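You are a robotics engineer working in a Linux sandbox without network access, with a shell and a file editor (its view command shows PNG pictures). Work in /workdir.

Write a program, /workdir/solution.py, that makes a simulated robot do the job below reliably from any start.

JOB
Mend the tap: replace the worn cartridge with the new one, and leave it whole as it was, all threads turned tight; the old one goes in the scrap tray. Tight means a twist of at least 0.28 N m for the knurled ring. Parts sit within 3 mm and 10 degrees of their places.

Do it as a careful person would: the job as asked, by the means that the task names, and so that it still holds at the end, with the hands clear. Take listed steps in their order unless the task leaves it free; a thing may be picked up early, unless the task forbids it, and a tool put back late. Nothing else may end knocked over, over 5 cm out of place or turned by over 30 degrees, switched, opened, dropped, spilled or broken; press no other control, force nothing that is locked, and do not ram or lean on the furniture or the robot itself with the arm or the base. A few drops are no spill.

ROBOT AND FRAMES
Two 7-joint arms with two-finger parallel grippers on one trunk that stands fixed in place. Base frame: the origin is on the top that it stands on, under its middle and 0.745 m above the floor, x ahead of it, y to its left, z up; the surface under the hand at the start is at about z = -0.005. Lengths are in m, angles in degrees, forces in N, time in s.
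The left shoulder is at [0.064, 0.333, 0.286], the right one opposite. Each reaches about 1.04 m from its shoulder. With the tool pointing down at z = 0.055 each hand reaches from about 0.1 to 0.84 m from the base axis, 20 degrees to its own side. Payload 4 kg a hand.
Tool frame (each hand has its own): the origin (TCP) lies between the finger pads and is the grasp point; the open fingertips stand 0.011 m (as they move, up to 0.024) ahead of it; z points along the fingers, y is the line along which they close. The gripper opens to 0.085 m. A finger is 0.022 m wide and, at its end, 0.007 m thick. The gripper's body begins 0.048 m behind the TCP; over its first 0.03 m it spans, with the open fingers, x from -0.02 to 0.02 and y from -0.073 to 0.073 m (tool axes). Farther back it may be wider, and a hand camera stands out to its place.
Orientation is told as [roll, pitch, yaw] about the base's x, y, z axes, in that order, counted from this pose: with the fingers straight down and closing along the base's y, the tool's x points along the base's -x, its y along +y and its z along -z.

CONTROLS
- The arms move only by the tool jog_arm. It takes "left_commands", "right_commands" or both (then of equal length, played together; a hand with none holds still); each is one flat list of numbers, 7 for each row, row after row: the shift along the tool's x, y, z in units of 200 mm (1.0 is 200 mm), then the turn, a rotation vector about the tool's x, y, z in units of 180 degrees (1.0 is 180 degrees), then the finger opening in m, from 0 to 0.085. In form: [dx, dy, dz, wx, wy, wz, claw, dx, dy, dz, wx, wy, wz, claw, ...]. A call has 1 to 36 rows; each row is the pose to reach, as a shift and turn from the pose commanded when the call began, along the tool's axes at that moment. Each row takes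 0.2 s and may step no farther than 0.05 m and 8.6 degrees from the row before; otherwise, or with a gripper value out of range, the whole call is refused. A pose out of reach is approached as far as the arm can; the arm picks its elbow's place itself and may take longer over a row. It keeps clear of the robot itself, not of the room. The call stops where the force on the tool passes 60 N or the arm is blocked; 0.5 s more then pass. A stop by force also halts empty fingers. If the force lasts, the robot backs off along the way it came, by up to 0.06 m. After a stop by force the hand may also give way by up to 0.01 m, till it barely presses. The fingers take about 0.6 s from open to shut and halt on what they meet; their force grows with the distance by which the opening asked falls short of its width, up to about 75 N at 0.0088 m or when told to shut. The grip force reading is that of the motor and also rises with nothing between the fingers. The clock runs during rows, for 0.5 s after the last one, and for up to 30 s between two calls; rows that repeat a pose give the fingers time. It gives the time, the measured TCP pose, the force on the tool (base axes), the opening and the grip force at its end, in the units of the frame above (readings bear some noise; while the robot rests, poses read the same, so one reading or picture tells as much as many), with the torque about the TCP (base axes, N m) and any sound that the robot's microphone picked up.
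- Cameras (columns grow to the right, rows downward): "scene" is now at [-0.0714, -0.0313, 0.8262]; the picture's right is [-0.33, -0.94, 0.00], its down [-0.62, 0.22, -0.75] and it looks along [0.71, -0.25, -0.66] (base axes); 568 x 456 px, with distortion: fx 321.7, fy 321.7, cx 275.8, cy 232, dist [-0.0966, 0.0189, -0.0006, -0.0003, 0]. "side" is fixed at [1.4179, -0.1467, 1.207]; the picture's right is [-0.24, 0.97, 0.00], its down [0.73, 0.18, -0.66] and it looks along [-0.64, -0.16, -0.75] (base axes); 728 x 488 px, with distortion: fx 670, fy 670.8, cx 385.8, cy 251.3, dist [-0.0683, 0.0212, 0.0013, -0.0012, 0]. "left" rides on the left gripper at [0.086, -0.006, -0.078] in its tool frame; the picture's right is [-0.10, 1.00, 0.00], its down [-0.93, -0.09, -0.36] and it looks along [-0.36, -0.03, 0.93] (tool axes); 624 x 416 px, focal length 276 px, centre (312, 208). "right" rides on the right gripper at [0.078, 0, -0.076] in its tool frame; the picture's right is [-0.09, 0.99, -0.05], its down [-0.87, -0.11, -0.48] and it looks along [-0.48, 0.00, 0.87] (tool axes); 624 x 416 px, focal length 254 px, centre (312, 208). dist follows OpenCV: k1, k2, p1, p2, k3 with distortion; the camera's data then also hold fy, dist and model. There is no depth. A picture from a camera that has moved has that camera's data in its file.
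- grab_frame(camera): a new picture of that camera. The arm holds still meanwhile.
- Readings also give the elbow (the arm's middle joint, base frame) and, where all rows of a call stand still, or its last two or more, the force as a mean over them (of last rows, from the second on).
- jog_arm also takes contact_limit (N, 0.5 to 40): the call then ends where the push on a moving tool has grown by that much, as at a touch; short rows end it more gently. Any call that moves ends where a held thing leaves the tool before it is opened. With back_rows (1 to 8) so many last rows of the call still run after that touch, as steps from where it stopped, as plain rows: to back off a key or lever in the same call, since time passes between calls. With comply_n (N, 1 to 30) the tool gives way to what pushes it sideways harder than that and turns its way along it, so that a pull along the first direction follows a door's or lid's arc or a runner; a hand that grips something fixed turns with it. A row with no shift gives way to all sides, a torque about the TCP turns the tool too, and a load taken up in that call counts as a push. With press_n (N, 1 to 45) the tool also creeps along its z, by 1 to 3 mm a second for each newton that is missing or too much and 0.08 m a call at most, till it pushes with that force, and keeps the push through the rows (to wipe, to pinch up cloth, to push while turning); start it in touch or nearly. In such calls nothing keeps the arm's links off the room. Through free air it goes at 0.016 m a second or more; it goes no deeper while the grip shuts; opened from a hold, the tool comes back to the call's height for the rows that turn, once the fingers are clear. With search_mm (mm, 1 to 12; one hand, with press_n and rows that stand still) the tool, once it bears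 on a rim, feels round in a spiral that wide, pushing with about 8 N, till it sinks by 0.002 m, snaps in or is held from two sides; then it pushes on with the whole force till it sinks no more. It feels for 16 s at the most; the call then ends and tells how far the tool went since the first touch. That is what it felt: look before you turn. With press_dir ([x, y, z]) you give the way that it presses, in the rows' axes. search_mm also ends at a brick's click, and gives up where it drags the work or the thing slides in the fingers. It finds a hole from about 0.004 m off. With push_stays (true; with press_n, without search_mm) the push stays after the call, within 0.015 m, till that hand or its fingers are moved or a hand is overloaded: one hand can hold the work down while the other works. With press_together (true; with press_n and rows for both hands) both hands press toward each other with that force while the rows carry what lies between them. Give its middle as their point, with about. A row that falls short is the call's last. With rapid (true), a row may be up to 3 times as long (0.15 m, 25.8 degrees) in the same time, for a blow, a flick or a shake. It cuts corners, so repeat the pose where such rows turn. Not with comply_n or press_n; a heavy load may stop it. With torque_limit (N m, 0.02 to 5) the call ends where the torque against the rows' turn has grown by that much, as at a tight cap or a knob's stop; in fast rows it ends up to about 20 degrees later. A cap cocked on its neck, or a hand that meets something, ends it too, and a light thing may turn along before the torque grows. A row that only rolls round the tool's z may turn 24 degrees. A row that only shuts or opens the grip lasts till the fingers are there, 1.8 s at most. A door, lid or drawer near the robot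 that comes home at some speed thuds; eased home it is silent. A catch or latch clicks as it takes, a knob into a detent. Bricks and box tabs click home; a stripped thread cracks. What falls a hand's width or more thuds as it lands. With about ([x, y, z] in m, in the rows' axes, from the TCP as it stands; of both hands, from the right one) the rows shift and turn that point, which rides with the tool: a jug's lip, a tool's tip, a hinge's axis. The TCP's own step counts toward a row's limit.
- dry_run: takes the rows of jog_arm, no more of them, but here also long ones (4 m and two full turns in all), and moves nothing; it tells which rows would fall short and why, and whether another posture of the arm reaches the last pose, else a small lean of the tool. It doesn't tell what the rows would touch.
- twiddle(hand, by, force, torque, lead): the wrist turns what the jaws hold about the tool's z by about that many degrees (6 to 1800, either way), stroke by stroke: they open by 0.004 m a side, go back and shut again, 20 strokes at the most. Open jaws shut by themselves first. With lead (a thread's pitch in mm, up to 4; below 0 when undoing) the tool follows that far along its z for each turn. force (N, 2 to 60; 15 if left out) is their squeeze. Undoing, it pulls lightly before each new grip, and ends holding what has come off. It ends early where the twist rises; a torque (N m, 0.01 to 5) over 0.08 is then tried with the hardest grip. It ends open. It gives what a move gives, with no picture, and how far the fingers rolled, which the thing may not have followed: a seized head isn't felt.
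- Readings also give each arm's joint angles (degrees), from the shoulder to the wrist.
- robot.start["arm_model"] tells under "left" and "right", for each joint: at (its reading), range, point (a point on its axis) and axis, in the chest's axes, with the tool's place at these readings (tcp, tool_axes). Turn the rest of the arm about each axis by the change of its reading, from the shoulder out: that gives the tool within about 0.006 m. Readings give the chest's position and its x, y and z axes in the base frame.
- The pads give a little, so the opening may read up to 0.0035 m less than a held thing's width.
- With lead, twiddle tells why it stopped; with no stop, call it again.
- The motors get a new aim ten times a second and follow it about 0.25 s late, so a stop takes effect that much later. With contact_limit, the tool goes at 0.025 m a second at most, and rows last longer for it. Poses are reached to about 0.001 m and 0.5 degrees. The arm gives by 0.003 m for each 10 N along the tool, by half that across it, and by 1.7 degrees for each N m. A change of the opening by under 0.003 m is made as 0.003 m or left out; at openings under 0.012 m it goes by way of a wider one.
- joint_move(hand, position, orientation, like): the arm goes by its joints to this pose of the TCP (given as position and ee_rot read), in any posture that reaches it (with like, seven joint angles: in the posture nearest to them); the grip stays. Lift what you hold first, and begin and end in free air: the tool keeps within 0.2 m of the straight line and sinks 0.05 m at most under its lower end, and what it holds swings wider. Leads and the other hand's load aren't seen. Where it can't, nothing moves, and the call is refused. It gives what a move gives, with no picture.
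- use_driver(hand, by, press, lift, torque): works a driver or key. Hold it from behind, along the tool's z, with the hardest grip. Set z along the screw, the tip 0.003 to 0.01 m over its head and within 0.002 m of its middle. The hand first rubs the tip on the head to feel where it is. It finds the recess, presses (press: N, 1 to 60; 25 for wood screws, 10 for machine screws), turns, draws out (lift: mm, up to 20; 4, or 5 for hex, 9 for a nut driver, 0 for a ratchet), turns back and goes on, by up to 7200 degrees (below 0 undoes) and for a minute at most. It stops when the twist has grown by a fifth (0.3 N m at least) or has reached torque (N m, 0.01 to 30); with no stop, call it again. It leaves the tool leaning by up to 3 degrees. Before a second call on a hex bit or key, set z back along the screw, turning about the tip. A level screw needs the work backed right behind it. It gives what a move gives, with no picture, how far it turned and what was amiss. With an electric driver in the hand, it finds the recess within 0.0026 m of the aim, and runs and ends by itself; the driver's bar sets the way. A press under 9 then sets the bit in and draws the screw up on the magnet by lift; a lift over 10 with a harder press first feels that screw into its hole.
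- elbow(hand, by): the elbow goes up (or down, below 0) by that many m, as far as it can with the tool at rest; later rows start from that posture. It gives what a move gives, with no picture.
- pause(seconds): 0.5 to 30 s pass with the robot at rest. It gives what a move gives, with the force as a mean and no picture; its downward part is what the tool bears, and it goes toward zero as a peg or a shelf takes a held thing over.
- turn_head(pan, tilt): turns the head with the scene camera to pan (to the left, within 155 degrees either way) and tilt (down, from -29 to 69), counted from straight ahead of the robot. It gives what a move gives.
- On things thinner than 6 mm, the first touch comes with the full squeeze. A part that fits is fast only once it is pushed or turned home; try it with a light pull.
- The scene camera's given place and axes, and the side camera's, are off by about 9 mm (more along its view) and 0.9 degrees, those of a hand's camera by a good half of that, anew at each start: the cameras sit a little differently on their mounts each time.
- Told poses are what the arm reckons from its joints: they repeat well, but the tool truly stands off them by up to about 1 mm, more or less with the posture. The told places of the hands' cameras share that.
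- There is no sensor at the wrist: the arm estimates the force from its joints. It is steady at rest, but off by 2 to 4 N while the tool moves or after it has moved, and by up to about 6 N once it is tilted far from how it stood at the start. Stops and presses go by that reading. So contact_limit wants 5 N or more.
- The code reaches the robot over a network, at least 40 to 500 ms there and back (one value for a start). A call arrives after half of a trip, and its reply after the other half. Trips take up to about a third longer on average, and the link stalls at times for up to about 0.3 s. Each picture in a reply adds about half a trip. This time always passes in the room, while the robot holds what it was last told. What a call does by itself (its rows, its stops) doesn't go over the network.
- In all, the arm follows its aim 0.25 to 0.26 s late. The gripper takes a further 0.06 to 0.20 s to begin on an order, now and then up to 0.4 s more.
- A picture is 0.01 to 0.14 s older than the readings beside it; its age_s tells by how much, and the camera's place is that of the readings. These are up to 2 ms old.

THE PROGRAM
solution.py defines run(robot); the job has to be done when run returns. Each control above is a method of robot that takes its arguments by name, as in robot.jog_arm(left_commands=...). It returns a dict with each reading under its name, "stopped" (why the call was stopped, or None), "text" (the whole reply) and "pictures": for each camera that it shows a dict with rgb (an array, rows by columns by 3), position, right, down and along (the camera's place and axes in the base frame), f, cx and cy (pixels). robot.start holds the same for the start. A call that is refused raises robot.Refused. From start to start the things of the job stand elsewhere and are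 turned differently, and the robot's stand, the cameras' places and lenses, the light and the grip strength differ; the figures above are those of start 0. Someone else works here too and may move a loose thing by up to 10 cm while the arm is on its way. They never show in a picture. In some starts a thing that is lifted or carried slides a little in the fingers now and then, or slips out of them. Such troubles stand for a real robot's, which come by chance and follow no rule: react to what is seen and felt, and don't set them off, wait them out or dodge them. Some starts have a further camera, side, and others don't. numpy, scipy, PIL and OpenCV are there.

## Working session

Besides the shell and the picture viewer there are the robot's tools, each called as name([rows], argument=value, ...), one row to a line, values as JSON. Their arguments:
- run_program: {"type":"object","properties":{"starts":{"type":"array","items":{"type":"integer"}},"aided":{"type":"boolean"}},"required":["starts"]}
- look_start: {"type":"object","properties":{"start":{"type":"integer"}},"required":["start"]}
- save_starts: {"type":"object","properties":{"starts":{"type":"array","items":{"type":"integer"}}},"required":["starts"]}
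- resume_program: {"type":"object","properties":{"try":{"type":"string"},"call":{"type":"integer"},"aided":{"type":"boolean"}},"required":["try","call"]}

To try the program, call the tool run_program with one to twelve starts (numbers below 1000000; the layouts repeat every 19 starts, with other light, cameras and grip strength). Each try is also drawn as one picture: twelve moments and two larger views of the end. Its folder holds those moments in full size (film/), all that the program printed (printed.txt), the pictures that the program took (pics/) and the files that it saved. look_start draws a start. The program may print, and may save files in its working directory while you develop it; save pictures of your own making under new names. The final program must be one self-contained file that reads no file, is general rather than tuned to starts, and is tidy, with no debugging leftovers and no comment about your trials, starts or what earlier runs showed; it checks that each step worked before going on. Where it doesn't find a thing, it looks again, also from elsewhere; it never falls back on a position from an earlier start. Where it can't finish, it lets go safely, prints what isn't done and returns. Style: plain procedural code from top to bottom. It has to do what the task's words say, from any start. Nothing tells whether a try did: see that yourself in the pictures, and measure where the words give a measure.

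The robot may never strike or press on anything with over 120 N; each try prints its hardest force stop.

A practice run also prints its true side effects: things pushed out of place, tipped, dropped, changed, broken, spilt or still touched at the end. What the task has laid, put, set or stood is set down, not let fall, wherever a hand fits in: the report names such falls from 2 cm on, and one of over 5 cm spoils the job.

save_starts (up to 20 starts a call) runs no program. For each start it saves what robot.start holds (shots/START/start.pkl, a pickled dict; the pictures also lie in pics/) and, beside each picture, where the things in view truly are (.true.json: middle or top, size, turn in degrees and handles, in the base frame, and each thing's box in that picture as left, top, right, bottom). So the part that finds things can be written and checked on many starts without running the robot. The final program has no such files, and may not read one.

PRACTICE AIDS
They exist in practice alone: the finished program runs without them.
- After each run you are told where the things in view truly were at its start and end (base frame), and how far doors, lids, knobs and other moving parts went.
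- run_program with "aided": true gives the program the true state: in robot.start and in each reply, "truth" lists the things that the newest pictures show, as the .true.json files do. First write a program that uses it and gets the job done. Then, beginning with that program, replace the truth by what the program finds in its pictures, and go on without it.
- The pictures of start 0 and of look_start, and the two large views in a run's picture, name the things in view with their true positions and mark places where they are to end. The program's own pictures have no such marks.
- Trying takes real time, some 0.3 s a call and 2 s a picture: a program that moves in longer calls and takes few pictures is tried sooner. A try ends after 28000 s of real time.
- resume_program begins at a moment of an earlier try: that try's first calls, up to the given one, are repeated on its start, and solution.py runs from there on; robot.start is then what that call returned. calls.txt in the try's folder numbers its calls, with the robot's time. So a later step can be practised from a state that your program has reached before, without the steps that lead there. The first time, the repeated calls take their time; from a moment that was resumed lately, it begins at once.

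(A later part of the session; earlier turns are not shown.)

View /workdir/runs/082_start315/film.png

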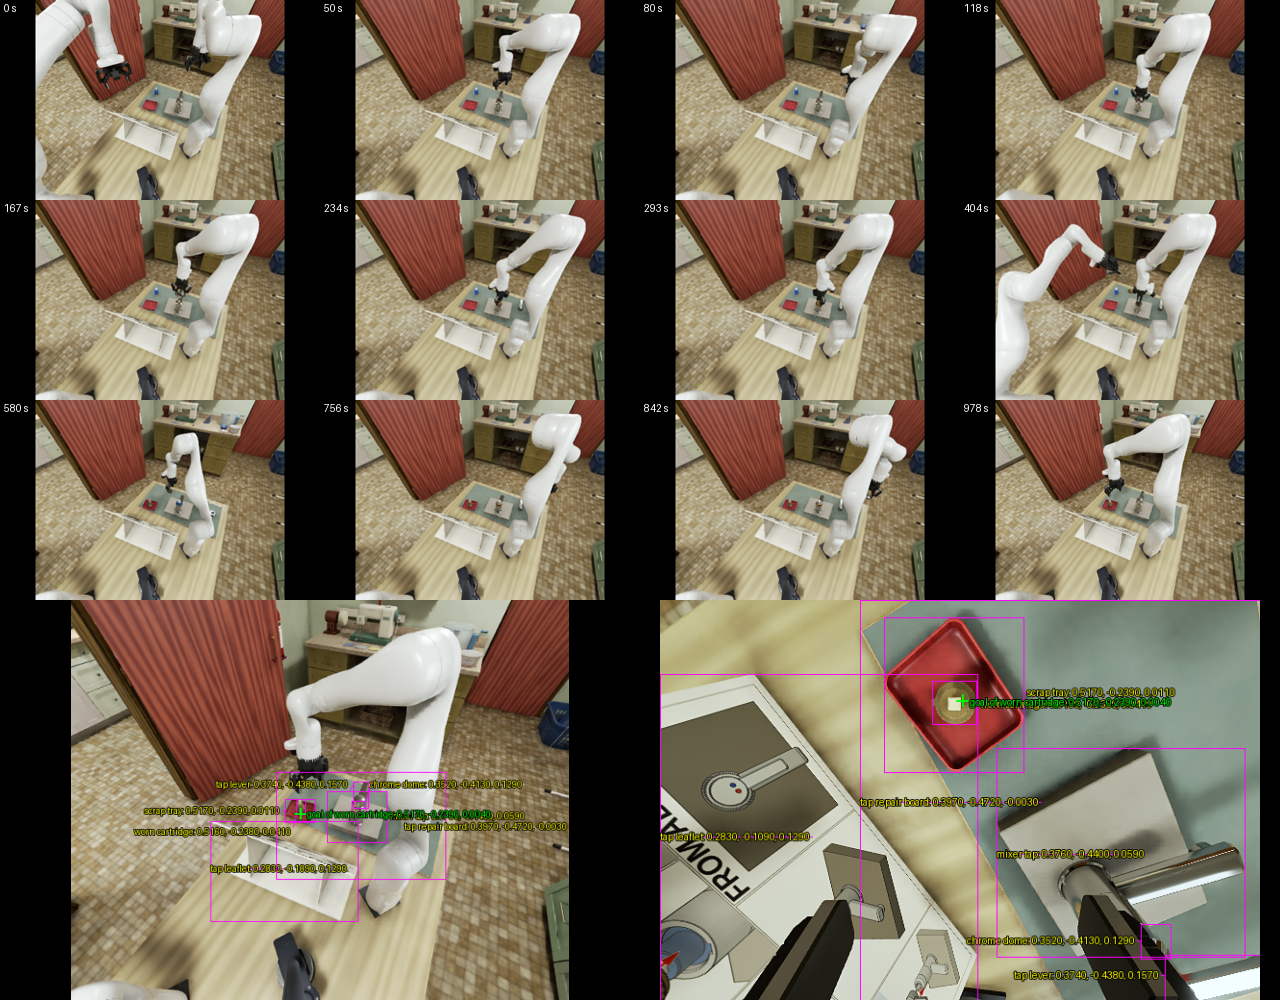

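run_program(starts=[325,326,327,328,329,330,331], aided=false)

```text
start 325: the program ran to its end; ended at 878 s after 530 calls; force stops 0; side effects: none; picture: runs/083_start325/film.png
truly, at the start (base frame, m): new cartridge middle [0.576, 0.22, 0.039], turned 103.0 degrees; chrome dome middle [0.423, -0.022, 0.123], turned 100.0 degrees; tap lever middle [0.453, -0.017, 0.148], turned 100.0 degrees; scrap tray top [0.356, 0.231, 0.009], turned 79.0 degrees; tap leaflet middle [0.154, 0.057, 0.121], turned 91.0 degrees; scrap tray middle [0.356, 0.231, 0.016], turned 79.0 degrees; mixer tap middle [0.456, -0.016, 0.059], turned 100.0 degrees; tap repair board middle [0.455, -0.016, 0.002], turned 90.0 degrees
truly, at the end (base frame, m): new cartridge middle [0.425, -0.023, 0.113], turned 100.0 degrees; chrome dome middle [0.424, -0.023, 0.123], turned 100.0 degrees; tap lever middle [0.454, -0.017, 0.148], turned 102.0 degrees; worn cartridge middle [0.356, 0.23, 0.043], turned -8.0 degrees; scrap tray top [0.357, 0.231, 0.009], turned 79.0 degrees; scrap tray middle [0.357, 0.231, 0.016], turned 79.0 degrees; tap leaflet middle [0.154, 0.057, 0.121], turned 91.0 degrees; mixer tap middle [0.456, -0.017, 0.059], turned 100.0 degrees; tap repair board middle [0.456, -0.016, 0.002], turned 90.0 degrees
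The tap is mended, and the worn cartridge is in the tray.

start 326: the program ran to its end; ended at 749 s after 469 calls; force stops 0; side effects: none; picture: runs/083_start326/film.png
truly, at the start (base frame, m): new cartridge middle [0.658, -0.179, 0.038], turned 135.0 degrees; chrome dome middle [0.405, -0.3, 0.125], turned 41.0 degrees; tap lever middle [0.425, -0.324, 0.151], turned 41.0 degrees; scrap tray top [0.556, -0.153, 0.007], turned 35.0 degrees; mixer tap middle [0.427, -0.326, 0.059], turned 41.0 degrees; tap repair board middle [0.415, -0.35, 0.0], turned 37.0 degrees; tap leaflet middle [0.303, -0.08, 0.128], turned 34.0 degrees
truly, at the end (base frame, m): new cartridge middle [0.406, -0.302, 0.115], turned 41.0 degrees; chrome dome middle [0.405, -0.301, 0.125], turned 41.0 degrees; tap lever middle [0.426, -0.325, 0.151], turned 40.0 degrees; worn cartridge middle [0.557, -0.152, 0.042], turned -169.0 degrees; scrap tray top [0.556, -0.153, 0.007], turned 35.0 degrees; scrap tray middle [0.556, -0.153, 0.014], turned 35.0 degrees; tap leaflet middle [0.303, -0.08, 0.128], turned 34.0 degrees; mixer tap middle [0.428, -0.327, 0.059], turned 41.0 degrees; tap repair board middle [0.416, -0.35, 0.0], turned 37.0 degrees
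The tap is mended, and the worn cartridge is in the tray.

start 327: the program ran to its end; ended at 756 s after 421 calls; force stops 0; side effects: none; picture: runs/083_start327/film.png
truly, at the start (base frame, m): new cartridge middle [0.748, -0.273, 0.037], turned 46.0 degrees; chrome dome middle [0.561, -0.305, 0.122], turned 45.0 degrees; tap lever middle [0.583, -0.327, 0.148], turned 45.0 degrees; scrap tray top [0.748, -0.139, 0.007], turned 62.0 degrees; tap leaflet middle [0.348, -0.044, 0.138], turned 61.0 degrees; mixer tap middle [0.585, -0.329, 0.057], turned 45.0 degrees; tap repair board middle [0.565, -0.347, -0.001], turned 48.0 degrees
truly, at the end (base frame, m): new cartridge middle [0.562, -0.306, 0.112], turned 45.0 degrees; chrome dome middle [0.562, -0.305, 0.122], turned 44.0 degrees; tap lever middle [0.583, -0.327, 0.148], turned 45.0 degrees; worn cartridge middle [0.749, -0.138, 0.041], turned -163.0 degrees; scrap tray top [0.748, -0.139, 0.007], turned 62.0 degrees; scrap tray middle [0.748, -0.139, 0.014], turned 62.0 degrees; mixer tap middle [0.585, -0.329, 0.057], turned 45.0 degrees; tap repair board middle [0.565, -0.347, -0.001], turned 48.0 degrees; tap leaflet middle [0.348, -0.044, 0.138], turned 61.0 degrees
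The tap is mended, and the worn cartridge is in the tray.

start 328: the program ran to its end; ended at 707 s after 428 calls; force stops 0; side effects: none; picture: runs/083_start328/film.png
truly, at the start (base frame, m): new cartridge middle [0.603, 0.009, 0.032], turned 114.0 degrees; chrome dome middle [0.506, -0.113, 0.121], turned 78.0 degrees; tap lever middle [0.537, -0.12, 0.147], turned 78.0 degrees; scrap tray top [0.515, 0.108, 0.0], turned -75.0 degrees; tap leaflet middle [0.232, 0.046, 0.127], turned 68.0 degrees; scrap tray middle [0.515, 0.108, 0.007], turned -75.0 degrees
truly, at the end (base frame, m): new cartridge middle [0.509, -0.111, 0.11], turned 83.0 degrees; chrome dome middle [0.507, -0.111, 0.121], turned 85.0 degrees; tap lever middle [0.539, -0.114, 0.147], turned 85.0 degrees; worn cartridge middle [0.515, 0.11, 0.036], turned -140.0 degrees; scrap tray top [0.515, 0.108, 0.0], turned -75.0 degrees; scrap tray middle [0.515, 0.108, 0.007], turned -75.0 degrees; tap leaflet middle [0.232, 0.046, 0.127], turned 68.0 degrees; mixer tap middle [0.542, -0.114, 0.054], turned 85.0 degrees; tap repair board middle [0.547, -0.138, -0.007], turned 76.0 degrees
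The tap is mended, and the worn cartridge is in the tray.

start 329: the program ran to its end; ended at 788 s after 456 calls; force stops 0; side effects: none; picture: runs/083_start329/film.png
truly, at the start (base frame, m): new cartridge middle [0.664, -0.264, 0.041], turned 91.0 degrees; chrome dome middle [0.414, -0.356, 0.132], turned 45.0 degrees; tap lever middle [0.438, -0.379, 0.16], turned 45.0 degrees; scrap tray top [0.589, -0.134, 0.008], turned 139.0 degrees; tap leaflet middle [0.258, -0.067, 0.125], turned 62.0 degrees; mixer tap middle [0.439, -0.381, 0.063], turned 45.0 degrees; scrap tray middle [0.589, -0.134, 0.015], turned 139.0 degrees; tap repair board middle [0.453, -0.366, 0.0], turned 44.0 degrees
truly, at the end (base frame, m): new cartridge middle [0.416, -0.358, 0.122], turned 45.0 degrees; chrome dome middle [0.415, -0.357, 0.132], turned 45.0 degrees; tap lever middle [0.438, -0.381, 0.16], turned 45.0 degrees; worn cartridge middle [0.589, -0.133, 0.045], turned -159.0 degrees; scrap tray top [0.589, -0.135, 0.008], turned 139.0 degrees; scrap tray middle [0.589, -0.135, 0.015], turned 139.0 degrees; mixer tap middle [0.44, -0.383, 0.063], turned 45.0 degrees; tap repair board middle [0.454, -0.367, 0.0], turned 44.0 degrees; tap leaflet middle [0.258, -0.067, 0.125], turned 62.0 degrees
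The tap is mended, and the worn cartridge is in the tray.

start 330: the program ran to its end; ended at 946 s after 660 calls; force stops 0; side effects: none; picture: runs/083_start330/film.png
truly, at the start (base frame, m): new cartridge middle [0.417, 0.47, 0.041], turned 71.0 degrees; chrome dome middle [0.405, 0.245, 0.125], turned 123.0 degrees; tap lever middle [0.43, 0.262, 0.15], turned 123.0 degrees; scrap tray top [0.223, 0.402, 0.01], turned -120.0 degrees; tap leaflet middle [0.264, 0.022, 0.128], turned 130.0 degrees; scrap tray middle [0.223, 0.402, 0.017], turned -120.0 degrees; mixer tap middle [0.432, 0.263, 0.061], turned 123.0 degrees; tap repair board middle [0.463, 0.262, 0.003], turned 132.0 degrees
truly, at the end (base frame, m): new cartridge middle [0.406, 0.246, 0.115], turned 124.0 degrees; chrome dome middle [0.405, 0.246, 0.125], turned 124.0 degrees; tap lever middle [0.431, 0.262, 0.15], turned 124.0 degrees; worn cartridge middle [0.211, 0.394, 0.044], turned 28.0 degrees; scrap tray top [0.223, 0.402, 0.01], turned -120.0 degrees; scrap tray middle [0.223, 0.402, 0.017], turned -120.0 degrees; mixer tap middle [0.433, 0.264, 0.061], turned 123.0 degrees; tap repair board middle [0.464, 0.263, 0.003], turned 132.0 degrees
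The tap is mended, and the worn cartridge is in the tray.

start 331: the program ran to its end; ended at 912 s after 485 calls; force stops 0; side effects: none; picture: runs/083_start331/film.png
truly, at the start (base frame, m): new cartridge middle [0.68, 0.117, 0.042], turned 131.0 degrees; chrome dome middle [0.446, -0.078, 0.13], turned 80.0 degrees; tap lever middle [0.478, -0.083, 0.156], turned 80.0 degrees; scrap tray top [0.538, 0.115, 0.01], turned -120.0 degrees; tap leaflet middle [0.193, 0.039, 0.131], turned 83.0 degrees; scrap tray middle [0.538, 0.115, 0.017], turned -120.0 degrees; mixer tap middle [0.48, -0.083, 0.063], turned 80.0 degrees
truly, at the end (base frame, m): new cartridge middle [0.448, -0.078, 0.12], turned 83.0 degrees; chrome dome middle [0.447, -0.078, 0.13], turned 83.0 degrees; tap lever middle [0.478, -0.082, 0.156], turned 83.0 degrees; worn cartridge middle [0.537, 0.117, 0.046], turned -136.0 degrees; scrap tray top [0.538, 0.115, 0.01], turned -120.0 degrees; scrap tray middle [0.538, 0.115, 0.017], turned -120.0 degrees; mixer tap middle [0.481, -0.082, 0.063], turned 83.0 degrees; tap repair board middle [0.51, -0.078, 0.003], turned 79.0 degrees; tap leaflet middle [0.193, 0.039, 0.131], turned 83.0 degrees
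The tap is mended, and the worn cartridge is in the tray.
```

```bash
cd /workdir && python3 - <<'E'
from PIL import Image, ImageDraw
import glob
ds=sorted(glob.glob('runs/082_start*')+glob.glob('runs/083_start*'))
W,H=400,266
m=Image.new('RGB',(W*5,H*4))
for i,d in enumerate(ds):
    im=Image.open(d+'/film.png').crop((660,600,1260,1000)).resize((W,H))
    ImageDraw.Draw(im).rectangle((0,0,30,14),fill='black'); ImageDraw.Draw(im).text((3,1),d[-3:],fill='white')
    m.paste(im,(W*(i%5),H*(i//5)))
m.save('tmp/ends_082_083.png')
E
cmp solution.py runs/083_start331/solution.py && echo same; sed -n 1985,2037p solution.py; grep -n "TIGHT" solution.py
```

```text
same
def give_up(job):
    """Set down what the hand still holds, right where it is."""
    if job.arm.held:
        with suppress(Trouble):
            touch_down(job.arm, job.tap.floor)
            ease(job.arm)
            let_go(job.arm, 0.08)


STEPS = [
    ("find the tap", find_tap),
    ("measure the tap", survey),
    ("take the lever off", put_aside, "lever"),
    ("take the dome off", put_aside, "dome"),
    ("unscrew the ring", put_aside, "ring"),
    ("put the worn cartridge in the tray", scrap, "worn cartridge"),
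    ("put the new cartridge in", put_on, "new cartridge"),
    ("screw the ring tight", put_on, "ring"),
    ("put the dome on", put_on, "dome"),
    ("put the lever on", put_on, "lever"),
    ("leave the tap whole", check_tap),
    ("leave the worn cartridge in the tray", check_tray),
]


def try_step(job, title, step, *arguments):
    """Do a step, beginning it again after trouble, and tell whether it worked."""
    for job.attempt in range(6):
        try:
            if job.arm.held:
                get_clear(job)
            step(job, *arguments)
            return True
        except Trouble as trouble:
            print(f"Trying to {title}: {trouble}.")
        try:
            get_clear(job)
        except Trouble as trouble:
            print(f"Trying to get clear: {trouble}.")
    return False


def run(robot):
    job = SimpleNamespace(arm=make_arm(robot, "left"), helper=make_arm(robot, "right"),
                          tap=SimpleNamespace(place=WORK_MIDDLE, yaw=0.0, floor=0.0, scale=1.0),
                          fix=np.zeros(6), felt_offset=np.zeros(2), leaflet=np.zeros((0, 3)), loose={},
                          doubted=[], way_back=[], failed_ways=[])
    for done, step in enumerate(STEPS):
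        if not try_step(job, *step):
            give_up(job)
            print("Not done: " + "; ".join(title for title, *_ in STEPS[done:]) + ".")
            return
    print("The tap is mended, and the worn cartridge is in the tray.")
40:TIGHT = 0.5                 # N m; well over the twist asked for, since the reading is coarse
41:TIGHT_ENOUGH = 0.38         # N m; will do where even the hardest grip slips on the ring
1889:        if greatest > TIGHT:
1909:        if twist > TIGHT or not slid:
1910:            return twist > TIGHT
1911:    return twist > TIGHT_ENOUGH
```

View /workdir/tmp/ends_082_083.png

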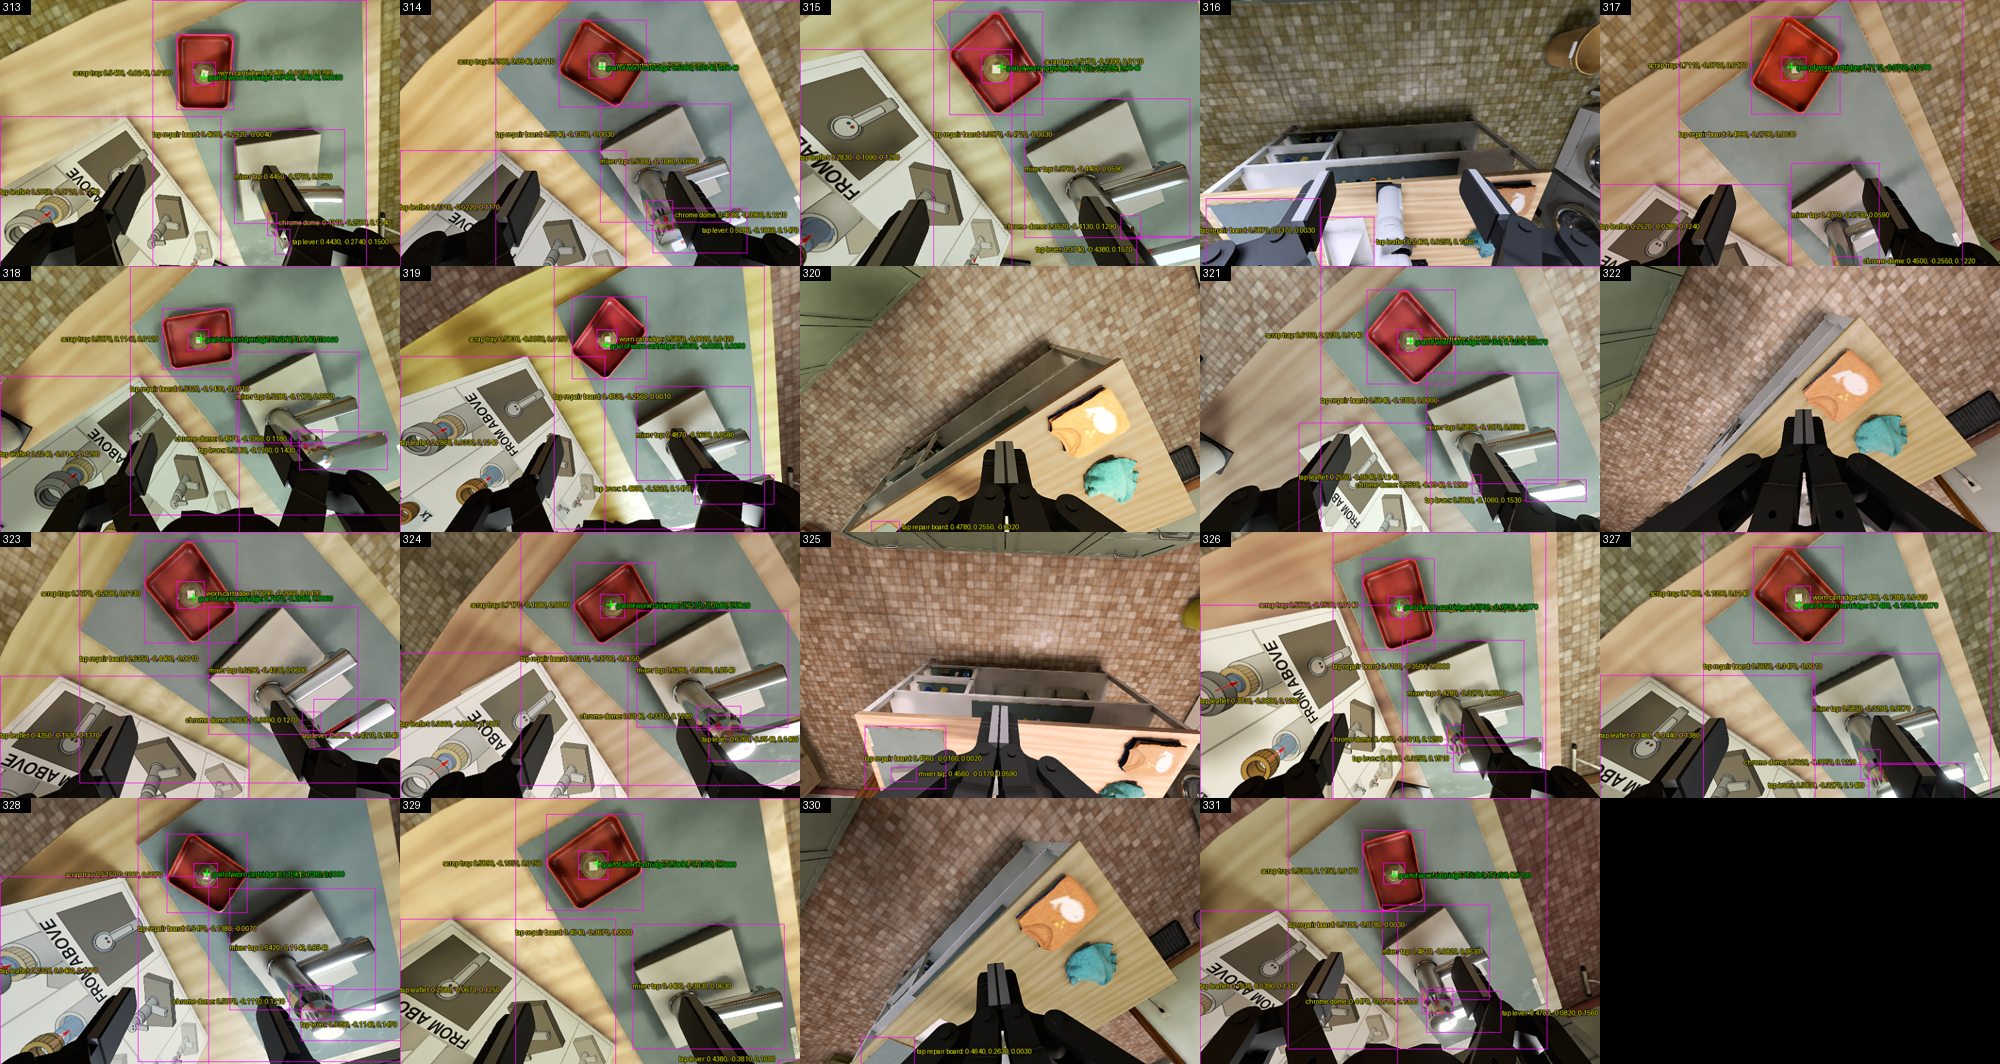

